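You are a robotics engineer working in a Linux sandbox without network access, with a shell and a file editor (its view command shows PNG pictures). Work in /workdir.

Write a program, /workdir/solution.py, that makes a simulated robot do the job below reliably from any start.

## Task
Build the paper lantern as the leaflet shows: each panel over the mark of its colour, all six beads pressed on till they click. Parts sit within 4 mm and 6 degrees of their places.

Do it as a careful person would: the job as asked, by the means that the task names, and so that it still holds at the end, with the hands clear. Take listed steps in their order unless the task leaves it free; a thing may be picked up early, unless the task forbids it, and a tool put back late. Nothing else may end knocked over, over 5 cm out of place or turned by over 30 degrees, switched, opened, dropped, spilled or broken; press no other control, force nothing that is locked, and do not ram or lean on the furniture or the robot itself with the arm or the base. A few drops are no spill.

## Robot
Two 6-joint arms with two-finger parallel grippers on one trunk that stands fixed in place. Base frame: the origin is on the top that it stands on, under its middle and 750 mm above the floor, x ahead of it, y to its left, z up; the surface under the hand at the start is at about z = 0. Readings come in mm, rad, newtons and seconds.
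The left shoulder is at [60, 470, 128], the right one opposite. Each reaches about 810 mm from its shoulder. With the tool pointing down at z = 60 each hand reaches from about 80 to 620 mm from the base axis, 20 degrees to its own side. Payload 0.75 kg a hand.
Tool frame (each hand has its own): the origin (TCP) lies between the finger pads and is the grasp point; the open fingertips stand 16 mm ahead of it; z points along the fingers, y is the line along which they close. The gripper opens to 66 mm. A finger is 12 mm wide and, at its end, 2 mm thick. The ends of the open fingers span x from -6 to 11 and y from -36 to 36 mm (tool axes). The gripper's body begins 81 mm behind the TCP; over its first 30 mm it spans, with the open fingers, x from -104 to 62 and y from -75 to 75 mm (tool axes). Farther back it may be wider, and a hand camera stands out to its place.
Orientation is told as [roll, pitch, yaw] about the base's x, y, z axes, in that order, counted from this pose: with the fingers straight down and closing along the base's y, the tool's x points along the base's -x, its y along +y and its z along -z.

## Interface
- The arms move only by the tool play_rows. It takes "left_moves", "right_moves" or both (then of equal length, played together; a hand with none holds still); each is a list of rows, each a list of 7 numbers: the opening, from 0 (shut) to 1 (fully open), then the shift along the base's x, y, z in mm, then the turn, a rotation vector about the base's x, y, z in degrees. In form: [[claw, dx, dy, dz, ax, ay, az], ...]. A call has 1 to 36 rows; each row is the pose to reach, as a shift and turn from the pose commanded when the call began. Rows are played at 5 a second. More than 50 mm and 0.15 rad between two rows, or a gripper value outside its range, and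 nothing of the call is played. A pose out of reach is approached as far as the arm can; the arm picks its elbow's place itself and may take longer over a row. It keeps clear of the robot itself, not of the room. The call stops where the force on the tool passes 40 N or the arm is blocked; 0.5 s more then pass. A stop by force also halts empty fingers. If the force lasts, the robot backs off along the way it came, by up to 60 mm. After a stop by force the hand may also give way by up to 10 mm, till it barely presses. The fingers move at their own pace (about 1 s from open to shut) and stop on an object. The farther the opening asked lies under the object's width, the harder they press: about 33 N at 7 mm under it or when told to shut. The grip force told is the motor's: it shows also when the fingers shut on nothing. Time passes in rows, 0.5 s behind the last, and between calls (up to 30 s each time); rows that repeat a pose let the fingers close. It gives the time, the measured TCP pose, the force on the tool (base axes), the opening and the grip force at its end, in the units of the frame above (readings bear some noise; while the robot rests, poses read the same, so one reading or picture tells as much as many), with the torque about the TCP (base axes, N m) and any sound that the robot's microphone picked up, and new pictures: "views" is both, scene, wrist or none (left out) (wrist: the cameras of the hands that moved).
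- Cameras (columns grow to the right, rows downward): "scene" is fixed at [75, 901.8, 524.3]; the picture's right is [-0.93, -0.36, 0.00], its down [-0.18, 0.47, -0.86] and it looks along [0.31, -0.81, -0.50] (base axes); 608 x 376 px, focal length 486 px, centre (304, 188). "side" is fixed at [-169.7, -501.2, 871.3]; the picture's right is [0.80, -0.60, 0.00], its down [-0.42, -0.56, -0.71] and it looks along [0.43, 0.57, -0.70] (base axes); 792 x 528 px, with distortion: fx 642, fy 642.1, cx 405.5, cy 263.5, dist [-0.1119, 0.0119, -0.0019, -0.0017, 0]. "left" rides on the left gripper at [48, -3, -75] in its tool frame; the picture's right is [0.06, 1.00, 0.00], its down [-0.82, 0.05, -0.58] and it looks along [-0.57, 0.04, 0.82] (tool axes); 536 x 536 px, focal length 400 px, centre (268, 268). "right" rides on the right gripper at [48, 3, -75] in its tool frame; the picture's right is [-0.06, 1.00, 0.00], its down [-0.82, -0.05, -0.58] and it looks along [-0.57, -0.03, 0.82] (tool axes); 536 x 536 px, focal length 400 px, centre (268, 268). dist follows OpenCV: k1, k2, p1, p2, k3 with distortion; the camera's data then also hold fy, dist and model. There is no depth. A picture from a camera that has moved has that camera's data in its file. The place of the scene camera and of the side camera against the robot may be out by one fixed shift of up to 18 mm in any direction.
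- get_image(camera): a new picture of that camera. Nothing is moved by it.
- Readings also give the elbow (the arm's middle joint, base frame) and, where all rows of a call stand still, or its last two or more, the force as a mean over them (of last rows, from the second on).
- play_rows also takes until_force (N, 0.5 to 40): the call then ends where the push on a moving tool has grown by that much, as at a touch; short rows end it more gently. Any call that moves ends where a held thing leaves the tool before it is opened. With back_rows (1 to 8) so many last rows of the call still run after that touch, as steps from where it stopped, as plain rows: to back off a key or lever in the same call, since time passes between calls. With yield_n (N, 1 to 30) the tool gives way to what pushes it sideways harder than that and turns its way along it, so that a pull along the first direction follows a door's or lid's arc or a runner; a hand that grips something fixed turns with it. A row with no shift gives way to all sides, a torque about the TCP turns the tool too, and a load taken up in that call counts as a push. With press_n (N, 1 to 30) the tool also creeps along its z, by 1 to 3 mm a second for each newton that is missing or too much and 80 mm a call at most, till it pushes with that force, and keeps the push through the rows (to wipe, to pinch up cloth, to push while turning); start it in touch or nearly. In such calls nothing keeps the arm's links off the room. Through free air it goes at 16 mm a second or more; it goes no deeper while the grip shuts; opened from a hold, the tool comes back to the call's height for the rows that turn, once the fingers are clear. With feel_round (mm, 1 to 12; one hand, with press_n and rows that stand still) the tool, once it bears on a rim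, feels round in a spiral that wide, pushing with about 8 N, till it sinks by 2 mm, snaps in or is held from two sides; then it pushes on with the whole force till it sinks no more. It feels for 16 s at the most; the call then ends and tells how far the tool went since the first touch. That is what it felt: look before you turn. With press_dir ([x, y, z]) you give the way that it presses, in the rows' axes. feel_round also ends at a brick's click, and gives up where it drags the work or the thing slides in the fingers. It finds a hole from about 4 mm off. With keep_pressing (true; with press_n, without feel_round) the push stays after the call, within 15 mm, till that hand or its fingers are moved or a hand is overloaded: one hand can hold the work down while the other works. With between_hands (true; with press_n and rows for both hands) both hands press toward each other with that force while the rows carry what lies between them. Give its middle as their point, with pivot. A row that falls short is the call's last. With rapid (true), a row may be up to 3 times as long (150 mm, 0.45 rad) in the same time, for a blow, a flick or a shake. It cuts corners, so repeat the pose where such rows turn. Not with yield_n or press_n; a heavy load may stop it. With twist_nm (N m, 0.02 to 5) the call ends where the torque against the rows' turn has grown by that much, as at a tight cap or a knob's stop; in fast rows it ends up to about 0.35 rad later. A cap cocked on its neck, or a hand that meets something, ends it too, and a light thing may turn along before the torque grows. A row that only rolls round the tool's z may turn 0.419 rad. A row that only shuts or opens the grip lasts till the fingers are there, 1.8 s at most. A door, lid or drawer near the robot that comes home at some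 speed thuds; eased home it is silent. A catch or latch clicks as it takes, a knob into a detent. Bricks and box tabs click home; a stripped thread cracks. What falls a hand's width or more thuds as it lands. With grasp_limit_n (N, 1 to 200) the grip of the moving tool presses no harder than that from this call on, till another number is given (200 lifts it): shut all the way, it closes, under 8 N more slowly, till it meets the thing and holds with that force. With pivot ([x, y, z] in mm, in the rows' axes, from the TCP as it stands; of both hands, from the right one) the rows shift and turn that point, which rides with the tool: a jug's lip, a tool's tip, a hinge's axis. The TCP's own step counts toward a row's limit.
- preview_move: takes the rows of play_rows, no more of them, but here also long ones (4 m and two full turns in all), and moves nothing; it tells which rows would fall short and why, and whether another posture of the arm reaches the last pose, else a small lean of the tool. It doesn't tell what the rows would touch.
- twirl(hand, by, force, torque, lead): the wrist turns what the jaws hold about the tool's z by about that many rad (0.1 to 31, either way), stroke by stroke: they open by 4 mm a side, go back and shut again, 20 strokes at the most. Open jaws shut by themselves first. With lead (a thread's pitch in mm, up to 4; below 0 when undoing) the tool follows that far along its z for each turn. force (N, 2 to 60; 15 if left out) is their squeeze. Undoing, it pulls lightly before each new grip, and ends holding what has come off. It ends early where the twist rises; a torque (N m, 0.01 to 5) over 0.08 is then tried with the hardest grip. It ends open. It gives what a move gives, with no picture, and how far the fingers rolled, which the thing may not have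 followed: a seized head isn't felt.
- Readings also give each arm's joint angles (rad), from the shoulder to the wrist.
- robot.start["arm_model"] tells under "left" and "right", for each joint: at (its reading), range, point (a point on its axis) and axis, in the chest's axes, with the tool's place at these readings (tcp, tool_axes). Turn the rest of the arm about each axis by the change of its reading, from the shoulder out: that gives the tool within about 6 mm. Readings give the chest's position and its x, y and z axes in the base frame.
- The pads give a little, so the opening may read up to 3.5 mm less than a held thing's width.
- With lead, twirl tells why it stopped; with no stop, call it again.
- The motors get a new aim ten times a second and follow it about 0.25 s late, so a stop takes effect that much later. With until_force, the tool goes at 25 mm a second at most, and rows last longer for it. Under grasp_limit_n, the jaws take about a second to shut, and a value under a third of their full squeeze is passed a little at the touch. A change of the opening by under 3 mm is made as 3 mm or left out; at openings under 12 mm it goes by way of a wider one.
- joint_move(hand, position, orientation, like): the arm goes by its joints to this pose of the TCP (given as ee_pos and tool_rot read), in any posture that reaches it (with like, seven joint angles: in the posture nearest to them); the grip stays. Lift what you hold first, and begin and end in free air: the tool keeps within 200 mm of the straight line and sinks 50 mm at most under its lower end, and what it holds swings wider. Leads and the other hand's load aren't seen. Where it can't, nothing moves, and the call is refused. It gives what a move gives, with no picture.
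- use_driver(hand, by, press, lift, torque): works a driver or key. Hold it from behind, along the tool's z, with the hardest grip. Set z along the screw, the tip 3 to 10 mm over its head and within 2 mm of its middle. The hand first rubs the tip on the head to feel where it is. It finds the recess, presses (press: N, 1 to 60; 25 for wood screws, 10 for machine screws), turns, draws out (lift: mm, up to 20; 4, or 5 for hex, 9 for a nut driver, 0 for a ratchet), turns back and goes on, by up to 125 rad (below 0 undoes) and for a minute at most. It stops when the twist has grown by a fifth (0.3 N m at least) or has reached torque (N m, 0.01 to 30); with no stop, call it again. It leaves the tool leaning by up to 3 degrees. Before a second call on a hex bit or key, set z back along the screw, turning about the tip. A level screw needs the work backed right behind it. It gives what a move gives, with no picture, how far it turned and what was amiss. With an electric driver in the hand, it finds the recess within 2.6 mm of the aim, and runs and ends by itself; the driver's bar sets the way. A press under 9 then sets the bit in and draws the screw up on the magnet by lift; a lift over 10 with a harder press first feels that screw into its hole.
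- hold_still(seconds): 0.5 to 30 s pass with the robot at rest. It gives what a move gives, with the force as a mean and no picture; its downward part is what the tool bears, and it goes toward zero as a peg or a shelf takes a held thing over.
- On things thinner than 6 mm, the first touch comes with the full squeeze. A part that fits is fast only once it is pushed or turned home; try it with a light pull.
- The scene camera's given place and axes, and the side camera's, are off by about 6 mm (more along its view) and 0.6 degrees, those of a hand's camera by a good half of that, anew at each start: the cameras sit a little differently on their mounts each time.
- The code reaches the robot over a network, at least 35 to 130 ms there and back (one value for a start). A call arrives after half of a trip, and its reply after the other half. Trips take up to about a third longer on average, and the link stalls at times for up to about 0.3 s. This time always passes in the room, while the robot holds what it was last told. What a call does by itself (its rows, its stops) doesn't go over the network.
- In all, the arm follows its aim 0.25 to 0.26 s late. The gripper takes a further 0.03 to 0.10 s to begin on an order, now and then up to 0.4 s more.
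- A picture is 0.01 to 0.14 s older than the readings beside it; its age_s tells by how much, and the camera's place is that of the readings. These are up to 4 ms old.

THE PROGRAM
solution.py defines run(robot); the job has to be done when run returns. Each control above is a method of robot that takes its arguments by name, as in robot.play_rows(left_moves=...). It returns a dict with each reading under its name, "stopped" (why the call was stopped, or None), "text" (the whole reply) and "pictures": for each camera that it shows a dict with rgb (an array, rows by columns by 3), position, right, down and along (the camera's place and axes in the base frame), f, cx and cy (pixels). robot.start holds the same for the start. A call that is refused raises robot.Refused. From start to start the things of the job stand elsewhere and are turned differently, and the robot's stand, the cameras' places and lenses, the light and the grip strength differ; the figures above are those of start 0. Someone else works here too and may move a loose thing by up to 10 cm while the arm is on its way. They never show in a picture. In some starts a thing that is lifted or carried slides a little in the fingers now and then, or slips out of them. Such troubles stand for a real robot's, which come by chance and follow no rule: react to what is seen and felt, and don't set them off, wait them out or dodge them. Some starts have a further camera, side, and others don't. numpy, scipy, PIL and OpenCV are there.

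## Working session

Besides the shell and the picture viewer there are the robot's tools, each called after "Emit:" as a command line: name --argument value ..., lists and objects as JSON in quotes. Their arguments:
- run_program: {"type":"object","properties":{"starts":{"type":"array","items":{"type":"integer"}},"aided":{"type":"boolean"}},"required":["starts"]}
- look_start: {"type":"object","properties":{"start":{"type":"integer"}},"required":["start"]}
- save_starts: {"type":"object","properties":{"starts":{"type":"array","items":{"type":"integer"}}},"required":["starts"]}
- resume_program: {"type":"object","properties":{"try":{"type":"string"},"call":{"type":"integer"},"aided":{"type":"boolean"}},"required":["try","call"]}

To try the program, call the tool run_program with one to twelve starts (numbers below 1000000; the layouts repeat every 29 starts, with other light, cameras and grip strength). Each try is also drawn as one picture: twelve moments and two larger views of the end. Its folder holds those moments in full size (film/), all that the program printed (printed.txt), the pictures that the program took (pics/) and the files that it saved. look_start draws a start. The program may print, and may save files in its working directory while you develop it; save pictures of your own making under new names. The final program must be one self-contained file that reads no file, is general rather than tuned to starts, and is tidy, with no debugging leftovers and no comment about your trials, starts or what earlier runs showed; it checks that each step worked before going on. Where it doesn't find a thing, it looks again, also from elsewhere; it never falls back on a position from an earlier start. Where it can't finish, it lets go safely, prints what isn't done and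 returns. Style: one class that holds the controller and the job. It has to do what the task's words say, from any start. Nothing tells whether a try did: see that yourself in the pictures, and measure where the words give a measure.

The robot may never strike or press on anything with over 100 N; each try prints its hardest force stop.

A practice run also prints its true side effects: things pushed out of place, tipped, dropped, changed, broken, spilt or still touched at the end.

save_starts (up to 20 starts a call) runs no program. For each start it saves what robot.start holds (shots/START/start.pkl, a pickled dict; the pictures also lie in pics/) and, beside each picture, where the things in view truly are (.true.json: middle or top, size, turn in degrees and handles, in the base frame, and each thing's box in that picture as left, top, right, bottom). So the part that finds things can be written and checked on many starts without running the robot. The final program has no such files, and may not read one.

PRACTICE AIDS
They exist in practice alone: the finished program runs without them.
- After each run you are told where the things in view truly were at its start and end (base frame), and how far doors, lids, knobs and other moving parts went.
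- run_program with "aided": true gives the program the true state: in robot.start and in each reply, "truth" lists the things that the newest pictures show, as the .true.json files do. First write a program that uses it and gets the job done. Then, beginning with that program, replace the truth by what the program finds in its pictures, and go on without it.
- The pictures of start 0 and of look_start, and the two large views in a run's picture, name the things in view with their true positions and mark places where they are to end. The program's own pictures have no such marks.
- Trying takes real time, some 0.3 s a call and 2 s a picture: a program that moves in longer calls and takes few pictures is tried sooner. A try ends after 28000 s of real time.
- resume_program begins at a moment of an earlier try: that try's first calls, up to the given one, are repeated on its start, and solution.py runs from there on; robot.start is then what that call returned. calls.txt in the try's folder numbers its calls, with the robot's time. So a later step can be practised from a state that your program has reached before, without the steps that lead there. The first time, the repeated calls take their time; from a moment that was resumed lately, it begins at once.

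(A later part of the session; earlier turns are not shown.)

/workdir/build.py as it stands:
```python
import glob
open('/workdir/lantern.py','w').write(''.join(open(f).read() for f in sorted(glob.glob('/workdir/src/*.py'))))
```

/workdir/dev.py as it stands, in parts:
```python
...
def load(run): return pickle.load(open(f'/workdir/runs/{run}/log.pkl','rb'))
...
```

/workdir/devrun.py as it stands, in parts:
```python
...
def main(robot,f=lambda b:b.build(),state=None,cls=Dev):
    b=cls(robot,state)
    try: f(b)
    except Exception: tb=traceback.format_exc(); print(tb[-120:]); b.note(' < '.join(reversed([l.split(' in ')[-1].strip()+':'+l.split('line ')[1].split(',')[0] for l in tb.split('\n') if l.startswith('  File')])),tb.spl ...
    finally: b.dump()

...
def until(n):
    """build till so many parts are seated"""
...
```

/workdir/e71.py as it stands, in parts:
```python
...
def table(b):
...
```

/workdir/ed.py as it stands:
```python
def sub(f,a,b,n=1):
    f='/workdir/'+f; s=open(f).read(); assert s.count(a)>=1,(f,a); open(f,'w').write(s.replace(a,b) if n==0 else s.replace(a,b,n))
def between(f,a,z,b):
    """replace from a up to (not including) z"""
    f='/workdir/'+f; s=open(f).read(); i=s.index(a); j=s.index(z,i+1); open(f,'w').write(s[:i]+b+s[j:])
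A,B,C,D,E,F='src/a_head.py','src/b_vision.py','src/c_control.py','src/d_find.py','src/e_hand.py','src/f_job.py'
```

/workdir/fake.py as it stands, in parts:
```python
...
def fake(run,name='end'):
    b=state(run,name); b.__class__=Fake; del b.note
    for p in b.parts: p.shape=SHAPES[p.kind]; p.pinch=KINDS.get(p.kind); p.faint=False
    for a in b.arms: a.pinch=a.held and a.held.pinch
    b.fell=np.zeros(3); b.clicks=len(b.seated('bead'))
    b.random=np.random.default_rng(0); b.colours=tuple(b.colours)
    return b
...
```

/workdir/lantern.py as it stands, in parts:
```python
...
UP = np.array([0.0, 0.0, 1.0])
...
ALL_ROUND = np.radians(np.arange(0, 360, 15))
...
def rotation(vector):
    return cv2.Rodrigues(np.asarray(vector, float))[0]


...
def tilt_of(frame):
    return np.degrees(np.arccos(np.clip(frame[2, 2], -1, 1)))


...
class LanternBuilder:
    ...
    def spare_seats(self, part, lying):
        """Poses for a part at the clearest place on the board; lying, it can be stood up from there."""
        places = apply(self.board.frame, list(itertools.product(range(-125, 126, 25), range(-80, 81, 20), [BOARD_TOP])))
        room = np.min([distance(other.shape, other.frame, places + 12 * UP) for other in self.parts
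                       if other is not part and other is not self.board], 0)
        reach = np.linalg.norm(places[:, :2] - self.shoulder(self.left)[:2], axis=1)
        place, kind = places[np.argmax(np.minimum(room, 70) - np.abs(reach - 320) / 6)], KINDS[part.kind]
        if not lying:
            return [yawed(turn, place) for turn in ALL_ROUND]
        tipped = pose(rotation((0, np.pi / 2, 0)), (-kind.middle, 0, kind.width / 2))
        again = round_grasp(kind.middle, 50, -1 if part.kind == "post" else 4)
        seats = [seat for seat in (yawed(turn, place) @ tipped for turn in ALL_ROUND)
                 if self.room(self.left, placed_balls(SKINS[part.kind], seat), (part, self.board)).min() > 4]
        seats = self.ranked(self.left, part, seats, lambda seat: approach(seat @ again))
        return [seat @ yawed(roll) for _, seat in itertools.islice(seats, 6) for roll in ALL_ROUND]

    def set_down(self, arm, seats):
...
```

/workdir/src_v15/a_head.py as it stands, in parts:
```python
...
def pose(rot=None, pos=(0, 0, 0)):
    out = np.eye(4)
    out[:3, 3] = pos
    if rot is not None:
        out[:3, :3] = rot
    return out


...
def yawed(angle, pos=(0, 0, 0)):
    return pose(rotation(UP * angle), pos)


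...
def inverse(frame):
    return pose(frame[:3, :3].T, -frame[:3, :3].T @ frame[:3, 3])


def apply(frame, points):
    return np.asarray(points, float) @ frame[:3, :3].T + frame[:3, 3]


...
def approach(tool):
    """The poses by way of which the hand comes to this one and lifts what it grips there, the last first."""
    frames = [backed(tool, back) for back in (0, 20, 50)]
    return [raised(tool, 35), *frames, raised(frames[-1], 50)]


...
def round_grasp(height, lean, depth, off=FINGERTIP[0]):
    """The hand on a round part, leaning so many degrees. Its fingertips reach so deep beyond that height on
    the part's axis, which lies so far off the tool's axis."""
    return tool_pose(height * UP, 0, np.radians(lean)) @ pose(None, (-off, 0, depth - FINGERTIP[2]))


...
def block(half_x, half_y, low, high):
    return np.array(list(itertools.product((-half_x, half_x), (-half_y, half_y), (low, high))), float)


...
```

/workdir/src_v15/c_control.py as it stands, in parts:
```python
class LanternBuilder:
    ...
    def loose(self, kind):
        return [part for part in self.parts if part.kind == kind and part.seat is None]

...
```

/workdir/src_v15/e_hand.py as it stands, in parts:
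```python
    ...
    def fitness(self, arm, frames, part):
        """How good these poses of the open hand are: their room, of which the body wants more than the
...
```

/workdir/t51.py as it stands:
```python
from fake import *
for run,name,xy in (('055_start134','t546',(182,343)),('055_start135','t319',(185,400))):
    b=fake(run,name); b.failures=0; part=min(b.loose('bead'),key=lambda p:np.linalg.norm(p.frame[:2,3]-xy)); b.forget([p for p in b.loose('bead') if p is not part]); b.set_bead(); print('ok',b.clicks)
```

```bash
cd /workdir; cat > t94.py <<'E'
from fake import *
b=fake('083_start311','tight'); a=b.left
c,out=pickle.load(open('runs/083_start311/table.pk','rb')); print(c,len(out),apply(inverse(b.board.frame),c),b.board.frame[:3,3])
part=min(b.loose('bead'),key=lambda p:np.linalg.norm(apply(p.frame,9*UP)-c))
for lean,h,m in out:
    if m<0: continue
    row=[]
    for top in (8,6.5):
        b.board.shape=[block(155,110,0,top)]
        for off in (2.4,0):
            r=[b.fitness(a,approach(pose(None,c-9*UP)@yawed(np.radians(h))@round_grasp(9,lean,d,off)),part)[0] for d in (3,1.5,-.5,-2.5)]
            row.append(' '.join('%3.0f'%x if x>-99 else '  .' for x in r))
    print('%4d %4d m%2d '%(lean,h,m),' | '.join(row))
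E
python3 t94.py
```

```text
[165.23 491.05   7.77] 35 [-167.98   60.07    7.87] [333.94 433.07  -0.11]
 -45    0 m 8    .   .   .  -6 |   .   .  -6  -4 |   .   .  -6  -5 |   .  -5  -4  -3
 -45   10 m 8    .   .   .   . |   .   .  -5  -4 |   .   .   .  -5 |   .  -5  -4  -3
 -45   20 m 4    .   .   .   . |   .   .   .  -5 |   .   .   .  -5 |   .  -6  -5  -4
 -45  340 m 4    .   .   .   . |   .   .   .  -5 |   .   .   .  -5 |   .   .  -5  -4
 -45  350 m 8    .   .   .   . |   .   .  -6  -5 |   .   .   .  -5 |   .  -6  -5  -3
 -40    0 m 8    .   .  -4  -3 |  -4  -4  -3  -2 |  -5  -4  -3  -2 |  -4  -3  -2  -1
 -40   10 m 8    .   .   .   . |   .  -4  -3  -2 |   .  -4  -3  -2 |  -4  -3  -2  -1
 -40   20 m 4    .   .   .   . |   .  -4  -3  -3 |   .   .   .  -3 |   .  -4  -3  -2
 -40  340 m 0    .   .   .   . |   .   .  -4  -3 |   .   .   .  -3 |   .   .  -4  -2
 -40  350 m 4    .   .   .   . |   .  -4  -3  -2 |   .  -5  -4  -3 |  -4  -3  -2  -1
 -35    0 m 8    .  -4  -3  -2 |  -4  -3  -2  -1 |  -4  -3  -2  -1 |  -3  -2  -1  -0
 -35   10 m 4    .  -4  -3  -3 |  -4  -3  -2  -1 |  -4  -4  -3  -2 |  -3  -3  -1  -0
 -35   20 m 0    .   .   .  -3 |   .  -4  -3  -2 |   .   .  -3  -2 |   .  -4  -2  -1
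 -35  350 m 4    .  -5   .  -3 |  -5  -4  -3  -2 |  -5  -4  -3  -2 |  -4  -3  -2  -1
 -30    0 m 4   -4  -4  -3  -2 |  -3  -3  -1  -0 |  -4  -3  -2  -1 |  -3  -2  -1   0
 -30   10 m 4    .  -4  -3  -2 |  -4  -3  -2  -1 |  -4  -3  -2  -1 |  -3  -2  -1   0
 -30   20 m 0    .   .   .  -3 |   .  -4  -3  -2 |   .   .  -3  -2 |   .  -3  -2  -1
 -30  350 m 0    .  -4  -3  -2 |  -4  -4  -2  -1 |  -4  -4  -2  -1 |  -4  -3  -2  -1
 -25    0 m 4   -4  -3  -2  -1 |  -3  -2  -1  -0 |  -4  -3  -1  -0 |  -3  -2  -1   0
 -25   10 m 0   -4  -3  -2  -1 |  -4  -3  -1  -0 |  -4  -3  -2  -0 |  -3  -2  -1   0
 -20    0 m 0   -4  -3  -2  -1 |  -3  -2  -1  -0 |  -3  -2  -1   0 |  -3  -2  -1   0
```

```bash
cd /workdir && python3 - <<'E'
from ed import *
sub(E,'''        return [seat @ yawed(roll) for _, seat in itertools.islice(seats, 6) for roll in ALL_ROUND]
''','''        askew = np.radians(tilt_of(part.frame) - 90) * (part.kind == "bead" and abs(tilt_of(part.frame) - 90) < 25)
        as_it_lies = pose(rotation((0, askew, 0)), kind.middle * UP) @ pose(None, -kind.middle * UP)
        return [seat @ as_it_lies @ yawed(roll) for _, seat in itertools.islice(seats, 6) for roll in ALL_ROUND]
''')
E
python3 build.py; awk 'length>120' lantern.py; cat > solution.py <<'E'
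import sys; sys.path.insert(0,'/workdir')
from devrun import *
def run(robot): main(robot, until(14))
E
timeout 500 python3 t51.py | tail -5
```

```text
rearranged bead 86 -> 86 cpu 13
rearranged bead 86 -> 0 cpu 4
ok 1
ok 2
```

Emit:
resume_program --try "082_start311" --call 469

```text
start 311: the program ran to its end; ended at 1083 s after 276 calls; force stops 0; side effects: none; picture: runs/084_start311/film.png
truly, at the start (base frame, mm): lantern base middle [266.0, 194.0, 20.0], turned 86.0 degrees; bamboo post middle [469.0, 506.0, 90.0], turned -90.0 degrees; bamboo post middle [469.0, 431.0, 90.0], turned -90.0 degrees; bamboo post middle [469.0, 356.0, 90.0], turned -90.0 degrees; bamboo post middle [409.0, 505.0, 90.0], turned -90.0 degrees; bamboo post middle [409.0, 430.0, 90.0], turned -90.0 degrees; bamboo post middle [409.0, 355.0, 90.0], turned -90.0 degrees; battery candle middle [279.0, 436.0, 42.0], turned -66.0 degrees; lantern roof middle [190.0, -152.0, 30.0], turned 167.0 degrees; red lantern panel middle [476.0, -60.0, 84.0], turned -88.0 degrees; yellow lantern panel middle [430.0, -62.0, 84.0], turned -88.0 degrees; green lantern panel middle [384.0, -64.0, 84.0], turned -88.0 degrees; red lantern panel middle [433.0, -152.0, 84.0], turned -88.0 degrees; yellow lantern panel middle [387.0, -154.0, 84.0], turned -88.0 degrees; green lantern panel middle [479.0, -150.0, 84.0], turned -88.0 degrees; gold bead middle [240.0, 382.0, 18.0], turned 43.0 degrees
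truly, at the end (base frame, mm): lantern base middle [266.0, 194.0, 20.0], turned 86.0 degrees; bamboo post middle [198.0, 238.0, 90.0], turned -150.0 degrees; bamboo post middle [193.0, 156.0, 90.0], turned -153.0 degrees; bamboo post middle [261.0, 111.0, 90.0], turned -142.0 degrees; bamboo post middle [272.0, 275.0, 90.0], turned -143.0 degrees; bamboo post middle [340.0, 229.0, 90.0], turned -124.0 degrees; bamboo post middle [335.0, 148.0, 90.0], turned -124.0 degrees; battery candle middle [266.0, 194.0, 66.0], turned -119.0 degrees; lantern roof middle [267.0, 192.0, 174.0], turned -154.0 degrees; red lantern panel middle [476.0, -60.0, 84.0], turned -88.0 degrees; yellow lantern panel middle [430.0, -62.0, 84.0], turned -88.0 degrees; green lantern panel middle [384.0, -64.0, 84.0], turned -88.0 degrees; red lantern panel middle [433.0, -152.0, 84.0], turned -88.0 degrees; yellow lantern panel middle [387.0, -154.0, 84.0], turned -88.0 degrees; green lantern panel middle [479.0, -150.0, 84.0], turned -88.0 degrees; gold bead middle [262.0, 110.0, 170.0], turned 8.0 degrees
```

```bash
cd /workdir && python3 build.py && python3 unused.py lantern.py; awk 'length>120' lantern.py | head; wc -l lantern.py final_v1.py final_v2.py; diff final_v2.py lantern.py; head -c 600 solution.py
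```

```text
unused def run
unused def __init__
attrs never read []
record fields never read []
default never used pose rot
default never used outline spacing
default never used viewpoint roll
default never used viewpoint rise
default never used look_at roll
default never used look_at rise
default never overridden hidden but
default never used fit frame
default never used fit reaches
default never used fit slack
  2149 lantern.py
  2124 final_v1.py
  2147 final_v2.py
  6420 total
1740c1740,1742
<         return [seat @ yawed(roll) for _, seat in itertools.islice(seats, 6) for roll in ALL_ROUND]
---
>         askew = np.radians(tilt_of(part.frame) - 90) * (part.kind == "bead" and abs(tilt_of(part.frame) - 90) < 25)
>         as_it_lies = pose(rotation((0, askew, 0)), kind.middle * UP) @ pose(None, -kind.middle * UP)
>         return [seat @ as_it_lies @ yawed(roll) for _, seat in itertools.islice(seats, 6) for roll in ALL_ROUND]
import sys; sys.path.insert(0,'/workdir')
from devrun import *
def run(robot): main(robot, until(14))
```

```bash
cd /workdir && cp lantern.py final_v3.py && cp lantern.py solution.py && sed -n 1,330p solution.py
```

```text
"""Builds the paper lantern: posts, candle, roof, beads, then the red, yellow and green panels."""
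import functools
import itertools
import re
from types import SimpleNamespace as Record

import cv2
import numpy as np
from scipy.sparse.csgraph import dijkstra
from scipy.spatial import ConvexHull
from scipy.spatial.distance import cdist
from scipy.spatial.transform import Rotation

JOINTS = [0, 1, 3, 4, 5, 6]
UP = np.array([0.0, 0.0, 1.0])
OPENING = 66.0
BAND = np.array([4.0, 10.0, 8.0, 3.5, 3.5, 4.0]) / 1000    # half the dead band of each joint, rad
SAG = np.array([6.0, 20.0, 28.0, 8.0, 16.0, 8.0]) / 1000    # the most that each joint hangs off its command, rad
REACH = np.array([400.0, 450.0, 400.0, 200.0, 250.0, 120.0])    # about how far each joint swings the hand, mm / rad
STIFFNESS = np.array([43.0, 265.0, 227.0, 10.4, 37.0, 10.4]) * 1000    # of each joint, N mm / rad
FINGERTIP = np.array([2.4, 0.0, 16.0])    # the middle of the shut fingers' end, in the tool frame
FINGER = np.array([(7.5, -0.5, 17), (7.5, 3.5, 17), (-7, -0.5, 17), (19, 22, -30), (17, 70, -45),
                   (-15, 70, -55), (-33, 4, -55)])    # what hides the hand camera's view
AREAS = {"left": (250, 900), "middle": (20, 250), "right": (-900, 20)}    # strips of the table, by y

# The kit, in mm. A part's frame has its origin under its middle; a hexagon has a corner on x.
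BASE_TOP = 32.0
POST_CIRCLE = 82.0
SLOT_APOTHEM = 71.0
ROOF_THICK = 8.0
BOARD_TOP = 8.0
HOLE_FLOOR = 8.0
POST_SHOULDER = 143.5

# For each kind: its width in the grip, the fingers' gap around it, how far the hand may be off as it grips, the height
# of its middle, the height over its seat at which the seat takes it, and that up to which the way down is narrow.
KINDS = {"post": Record(width=12.0, spread=34.0, play=8.0, middle=82.0, engage=24.0, above=44.0),
         "candle": Record(width=37.8, spread=54.0, play=6.0, middle=24.0, engage=8.0, above=90.0),
         "roof": Record(width=26.0, spread=48.0, play=9.0, middle=8.0, engage=20.5, above=45.0),
         "bead": Record(width=17.8, spread=27.0, play=5.0, middle=9.0, engage=12.5, above=40.0),
         "panel": Record(width=12.0, spread=26.0, play=6.0, middle=76.0, engage=138.0, above=0.0)}
TAB_ENDS = Record(width=56.0, spread=OPENING, play=8.0)    # more ways to pinch a panel
SIDES = Record(width=61.0, spread=OPENING, play=8.0)
EDGE = Record(width=5.0, spread=26.0, play=8.0)
POOR = -20.0    # the fitness under which a grasp is a last resort
ALL_ROUND = np.radians(np.arange(0, 360, 15))

# Colour weights that are higher inside a feature than around it.
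TINT = {"red": (1.0, -0.6, -0.4), "yellow": (0.3, 0.7, -0.8), "green": (-0.6, 1.0, -0.2),
        "gold": (0.55, 0.1, -1.0), "dark": (-0.4, -0.3, -0.3), "any": (0.0, 0.0, 0.0)}
# The hue, how far it may be off, and the saturations from which the colour is possible and sure.
HUES = {"bead": (40, 20, 0.55, 0.8), "red": (2, 13, 0.42, 0.56), "yellow": (55, 17, 0.31, 0.41),
        "green": (130, 40, 0.2, 0.34)}


# ---------------------------------------------------------------- geometry

def pose(rot=None, pos=(0, 0, 0)):
    out = np.eye(4)
    out[:3, 3] = pos
    if rot is not None:
        out[:3, :3] = rot
    return out


def rotation(vector):
    return cv2.Rodrigues(np.asarray(vector, float))[0]


def rotvec(rot):
    return Rotation.from_matrix(rot[:3, :3]).as_rotvec()


def yawed(angle, pos=(0, 0, 0)):
    return pose(rotation(UP * angle), pos)


def yaw_of(frame):
    return np.arctan2(frame[1, 0], frame[0, 0])


def inverse(frame):
    return pose(frame[:3, :3].T, -frame[:3, :3].T @ frame[:3, 3])


def apply(frame, points):
    return np.asarray(points, float) @ frame[:3, :3].T + frame[:3, 3]


def shifted(frame, shift):
    return pose(frame[:3, :3], frame[:3, 3] + shift)


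def raised(frame, height):
    return shifted(frame, UP * height)


def backed(frame, distance):
    """The tool's pose drawn back along its fingers."""
    return shifted(frame, -distance * frame[:3, 2])


def approach(tool):
    """The poses by way of which the hand comes to this one and lifts what it grips there, the last first."""
    frames = [backed(tool, back) for back in (0, 20, 50)]
    return [raised(tool, 35), *frames, raised(frames[-1], 50)]


def nudged(frame, step):
    """The frame turned about its own origin by step[:3] and shifted by step[3:]."""
    return pose(rotation(step[:3]) @ frame[:3, :3], frame[:3, 3] + step[3:])


def gap(start, end):
    """The step that nudges start into end."""
    return np.r_[rotvec(end[:3, :3] @ start[:3, :3].T), end[:3, 3] - start[:3, 3]]


def apart(first, second):
    return np.linalg.norm(first[:3, 3] - second[:3, 3])


def unit(vectors):
    return vectors / np.maximum(np.linalg.norm(vectors, axis=-1, keepdims=True), 1e-9)


def wrap(angle, period=2 * np.pi):
    return (angle + period / 2) % period - period / 2


def level(angle):
    return np.array([np.cos(angle), np.sin(angle), 0.0])


def tool_pose(pos, heading, lean=0.0, roll=0.0):
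    """Fingers down, then leaning out along the heading; at roll 0 the camera is behind them."""
    rot = rotation(UP * heading) @ rotation([0, -lean, 0]) @ np.diag([-1.0, 1.0, -1.0])
    return pose(rot @ rotation(UP * roll), pos)


def pointing(axis, pos):
    """The frame at pos with its z along the axis and its y level."""
    return yawed(np.arctan2(axis[1], axis[0]), pos) @ pose(rotation((0, np.arccos(np.clip(axis[2], -1, 1)), 0)))


def all_round(frame, step=15):
    """The frame turned to all sides, in steps of so many degrees, about the z axis that it is given in."""
    return [yawed(turn) @ frame for turn in np.radians(np.arange(0, 360, step))]


def round_grasp(height, lean, depth, off=FINGERTIP[0]):
    """The hand on a round part, leaning so many degrees. Its fingertips reach so deep beyond that height on
    the part's axis, which lies so far off the tool's axis."""
    return tool_pose(height * UP, 0, np.radians(lean)) @ pose(None, (-off, 0, depth - FINGERTIP[2]))


def tilt_of(frame):
    return np.degrees(np.arccos(np.clip(frame[2, 2], -1, 1)))


def lever(point, origin):
    """Maps a (turn, shift) step about origin to the same step about point."""
    out = np.eye(6)
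    out[3:, :3] = np.cross(np.eye(3), point - origin).T
    return out


# ---------------------------------------------------------------- shapes
# A shape is a list of convex pieces, each a cloud of points in the part's frame.

def turned(*profile):
    """A solid of revolution with these (radius, height) corners."""
    spokes = np.array([level(a) for a in np.arange(48) * np.pi / 24])
    return np.vstack([radius * spokes + height * UP for radius, height in profile])


def block(half_x, half_y, low, high):
    return np.array(list(itertools.product((-half_x, half_x), (-half_y, half_y), (low, high))), float)


def hexagon(apothem, low, high):
    return np.array([apothem / np.cos(np.pi / 6) * level(k * np.pi / 3) + z * UP
                     for k in range(6) for z in (low, high)])


SHAPES = {
    "base": [hexagon(85, 0, BASE_TOP), turned((24.2, BASE_TOP), (24.2, 40))],
    "post": [turned((4.2, 0), (6, 2), (6, 143.5)), turned((3, 143.5), (3, 160), (1.2, 164))],
    "cup": [turned((11, 0), (11, 20))],
    "candle": [turned((18, 0), (19, 0.9), (19.1, 48.1), (18.2, 49.6)),
               turned((2.1, 46), (4, 52.4), (3.8, 57.8), (0.7, 68))],
    "roof": [hexagon(84.8, 0, ROOF_THICK), turned((13, 20), (13, 39), (8, 44))],
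    "bead": [turned((7.5, 0), (8.6, 2.4), (8.9, 6), (8.9, 9), (8.7, 12.2), (7.5, 15.2), (5.5, 17.2), (3, 18.5),
                    (0.5, 19))],
    "panel": [block(2.5, 30.5, 0, 138), block(6, 28, 138, 152)],
    "rack": [block(9, 36, 0, 25)],
    "board": [block(155, 110, 0, BOARD_TOP)],
    "foot": [block(92, 42, 0, 12), block(42, 92, 0, 12), turned((94, 0), (94, 12)), turned((68, 12), (68, 90)),
             turned((55, 90), (55, 190))],
    "pole": [turned((50, -200), (50, 400))]}
LOOSE = (1.0, 1.0, 1.0, 99, 99, 99)    # slacks for a fit: any pose, or a level one at its height
LEVEL = (1e-4, 1e-4, 0.2, 20, 20, 1)


def distance(shape, frame, points):
    """How far each point is from the round or boxed bounds of the shape's pieces."""
    local, nearest = apply(inverse(frame), points), np.inf
    for piece in shape:
        low, high = piece.min(0), piece.max(0)
        outside = np.maximum(local - high, low - local)
        if len(piece) > 8:
            outside[..., 0] = np.linalg.norm(local[..., :2], axis=-1) - high[0]
            outside = outside[..., ::2]
        nearest = np.minimum(nearest, np.linalg.norm(np.maximum(outside, 0), axis=-1)
                             + np.minimum(outside.max(-1), 0))
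    return nearest


@functools.lru_cache
def hand_balls(opening):
    """Balls (x, y, z, radius) in the tool frame that fill the hand."""
    balls = [(52, 0, -80, 15), (30, 0, -82, 12), (-40, 0, -122, 20), (-64, 0, -117, 26), (-83, 0, -110, 26)]
    balls += [(0, 0, z, 31) for z in range(-110, -215, -25)]
    balls += [(x, y, -80, 13) for x in (-6, 6) for y in np.linspace(-64, 64, 9)]
    for z, thick in ((14.5, 3), (10, 5), (4, 7.5), (-4, 11), (-15, 16), (-28, 21), (-43, 26), (-58, 22)):
        radius = thick / 2
        balls += [(x, side * (opening / 2 + radius), z, radius) for side in (-1, 1)
                  for x in np.linspace(0.41 * z - 9.2 + radius, 11.8 - 0.24 * z - radius, 3)]
    return np.array(balls, float)


def placed_balls(balls, frame):
    return np.c_[apply(frame, balls[:, :3]), balls[:, 3]]


def skin(shape):
    """Small balls all over a shape."""
    points = np.vstack([np.linspace(first, second, int(np.linalg.norm(second - first) / 12) + 2)
                        for piece in shape
                        for first, second in itertools.combinations(piece[::6 if len(piece) > 12 else 1], 2)])
    cells = np.unique(np.floor(points / 13), axis=0, return_index=True)[1]
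    return np.c_[points[cells], np.full(len(cells), 1.0)]


SKINS = {kind: skin(SHAPES[kind]) for kind in ("post", "candle", "roof", "bead", "panel")}
PLANES = {kind: [np.unique(ConvexHull(piece[::4 if len(piece) > 12 else 1]).equations.round(3), axis=0)
                 for piece in shape] for kind, shape in SHAPES.items()}
BOUNDS = {kind: (UP * shape[-1][:, 2].max() / 2,
                 np.linalg.norm(np.vstack(shape) - UP * shape[-1][:, 2].max() / 2, axis=1).max() + 1)
          for kind, shape in SHAPES.items()}


def covered(kind, frame, eye, points):
    """Which points a part hides from an eye."""
    eye, points = apply(inverse(frame), eye), apply(inverse(frame), points)
    rays = points - eye - 2.5 * unit(points - eye)
    hidden = np.zeros(len(points), bool)
    for planes in PLANES[kind]:
        rate = rays @ planes[:, :3].T + 1e-9
        cross = (0.6 - planes[:, 3] - planes[:, :3] @ eye) / rate
        hidden |= np.where(rate < 0, cross, 0).max(1) < np.where(rate > 0, cross, 1).min(1).clip(max=1)
    return hidden

# ---------------------------------------------------------------- edge models
# A model is an array with one row a point: place, outward normal, normal of its face, tint.

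def edge_points(places, outward, face, tint):
    places = np.asarray(places, float)
    return np.hstack([places] + [np.broadcast_to(part, places.shape)
                                 for part in (outward, face, TINT[tint])])


def placed(model, frame):
    rot = frame[:3, :3].T
    return np.hstack([apply(frame, model[:, :3]), model[:, 3:6] @ rot, model[:, 6:9] @ rot,
                      model[:, 9:]])


def circle_edge(centre, radius, count, tint, outward=1):
    spokes = np.array([level(a) for a in np.arange(count) * 2 * np.pi / count])
    return edge_points(centre + radius * spokes, outward * spokes, UP, tint)


def box_edge(centre, along, across, corner, tint, spacing=5.0):
    """The outline of a rectangle with the two half sides given, leaving out its corners."""
    face = unit(np.cross(along, across))
    sides = []
    for side, other in ((along, across), (across, along)):
        half = max(np.linalg.norm(side) - corner, 0.0)
        steps = np.linspace(-half, half, int(2 * half / spacing) + 2)[:, None] * unit(np.array(side))
        for sign in (1, -1):
            out = sign * np.array(other, float)
            sides.append(edge_points(centre + steps + out, unit(out), face, tint))
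    return np.vstack(sides)


def hexagon_edge(height):
    rim = [(84.9, y, height) for y in np.linspace(-42, 42, 12)]
    return edge_points(rim, (1, 0, 0), UP, "any")


def outline(shape, eye, spacing=3.0, tint="any"):
    """The model of the outline that a shape shows to an eye."""
    ahead = unit(shape[0].mean(0) - eye)
    across = np.linalg.svd(ahead[None])[2][1:]

    def flat(points):
        return (1000 * (points - eye) @ across.T / ((points - eye) @ ahead)[:, None]).astype(np.float32)

    rims = [piece[cv2.convexHull(flat(piece), returnPoints=False)[:, 0]] for piece in shape]
    parts = []
    for k, rim in enumerate(rims):
        sides = np.roll(rim, -1, axis=0) - rim
        ends = np.cumsum(np.linalg.norm(np.cross(sides, unit(rim - eye)), axis=1) + 1e-9)
        steps = np.arange(spacing / 2, ends[-1], spacing)
        side = np.searchsorted(ends, steps)
        share = 1 - (ends[side] - steps) / np.diff(np.r_[0, ends])[side]
        places = rim[side] + sides[side] * share[:, None]
        face = unit(eye - places)
        outward = unit(np.cross(sides[side], face))
        outward *= np.sign(((places - rim.mean(0)) * outward).sum(1))[:, None]
        shown = np.ones(len(places), bool)
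        for other in rims[:k] + rims[k + 1:]:
            shown &= ~within(flat(other), flat(places + 0.5 * outward))
        parts.append(edge_points(places, outward, face, tint)[shown])
    return np.vstack(parts)


def within(polygon, points):
    """Which points lie in a convex polygon."""
```

```bash
cd /workdir && grep -n -i -E "open\(|pickle|np\.load|np\.save|imwrite|imread|truth|/workdir|start [0-9]|trial|earlier run|debug|TODO" solution.py; grep -n "print(" solution.py; grep -n "^class \|^def " solution.py
```

```text
2125:        print("Not done: " + ", ".join(undone) if undone else "The lantern is built.")
2145:        print(f"At {self.reply['time']:.0f} s: {trouble}")
58:def pose(rot=None, pos=(0, 0, 0)):
66:def rotation(vector):
70:def rotvec(rot):
74:def yawed(angle, pos=(0, 0, 0)):
78:def yaw_of(frame):
82:def inverse(frame):
86:def apply(frame, points):
90:def shifted(frame, shift):
94:def raised(frame, height):
98:def backed(frame, distance):
103:def approach(tool):
109:def nudged(frame, step):
114:def gap(start, end):
119:def apart(first, second):
123:def unit(vectors):
127:def wrap(angle, period=2 * np.pi):
131:def level(angle):
135:def tool_pose(pos, heading, lean=0.0, roll=0.0):
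141:def pointing(axis, pos):
146:def all_round(frame, step=15):
151:def round_grasp(height, lean, depth, off=FINGERTIP[0]):
157:def tilt_of(frame):
161:def lever(point, origin):
171:def turned(*profile):
177:def block(half_x, half_y, low, high):
181:def hexagon(apothem, low, high):
205:def distance(shape, frame, points):
220:def hand_balls(opening):
232:def placed_balls(balls, frame):
236:def skin(shape):
253:def covered(kind, frame, eye, points):
267:def edge_points(places, outward, face, tint):
273:def placed(model, frame):
279:def circle_edge(centre, radius, count, tint, outward=1):
284:def box_edge(centre, along, across, corner, tint, spacing=5.0):
297:def hexagon_edge(height):
302:def outline(shape, eye, spacing=3.0, tint="any"):
329:def within(polygon, points):
337:def post_model(eye):
345:def bead_model(eye):
349:def candle_model(eye):
355:def panel_model(colour, eye):
365:def side_angle(side):
369:def base_marks(colours):
375:def base_model(colours):
386:def frame_model(colours, posts, eye):
392:def roof_circles():
397:def roof_model():
415:def project(view, points):
420:def sight(view, pixels):
426:def on_level(view, pixels, height):
431:def sample(image, pixels):
437:def in_sight(view, pixels):
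443:def find_edges(view, model, reach):
471:def fit_pose(views, shape, frame, reaches, slack, hidden=None, about=None):
510:def edge_maps(view):
522:def seen_from(view, shape, frame):
527:def match(views, shape, frame, shifts):
542:def scan(views, shape, frame, extent, step=2.0):
557:def colour_masks(view):
564:def find_base(view):
589:def find_roof(view, middle, extent):
597:def find_panels(views, middle, extent):
613:def bars(view):
627:def likeness(view, kind):
642:def spots(views, kind, middle, extent, radius, hidden):
663:def with_evidence(view, part, known):
677:def ends_shown(views, part, frame):
685:def fallen_pose(views, part, middle, extent, random):
710:def hole_evidence(views, frame):
721:def meeting(views, kind, spot, radius):
734:def tipped_axes(*tilts):
740:class LanternBuilder:
2148:def run(robot):
```

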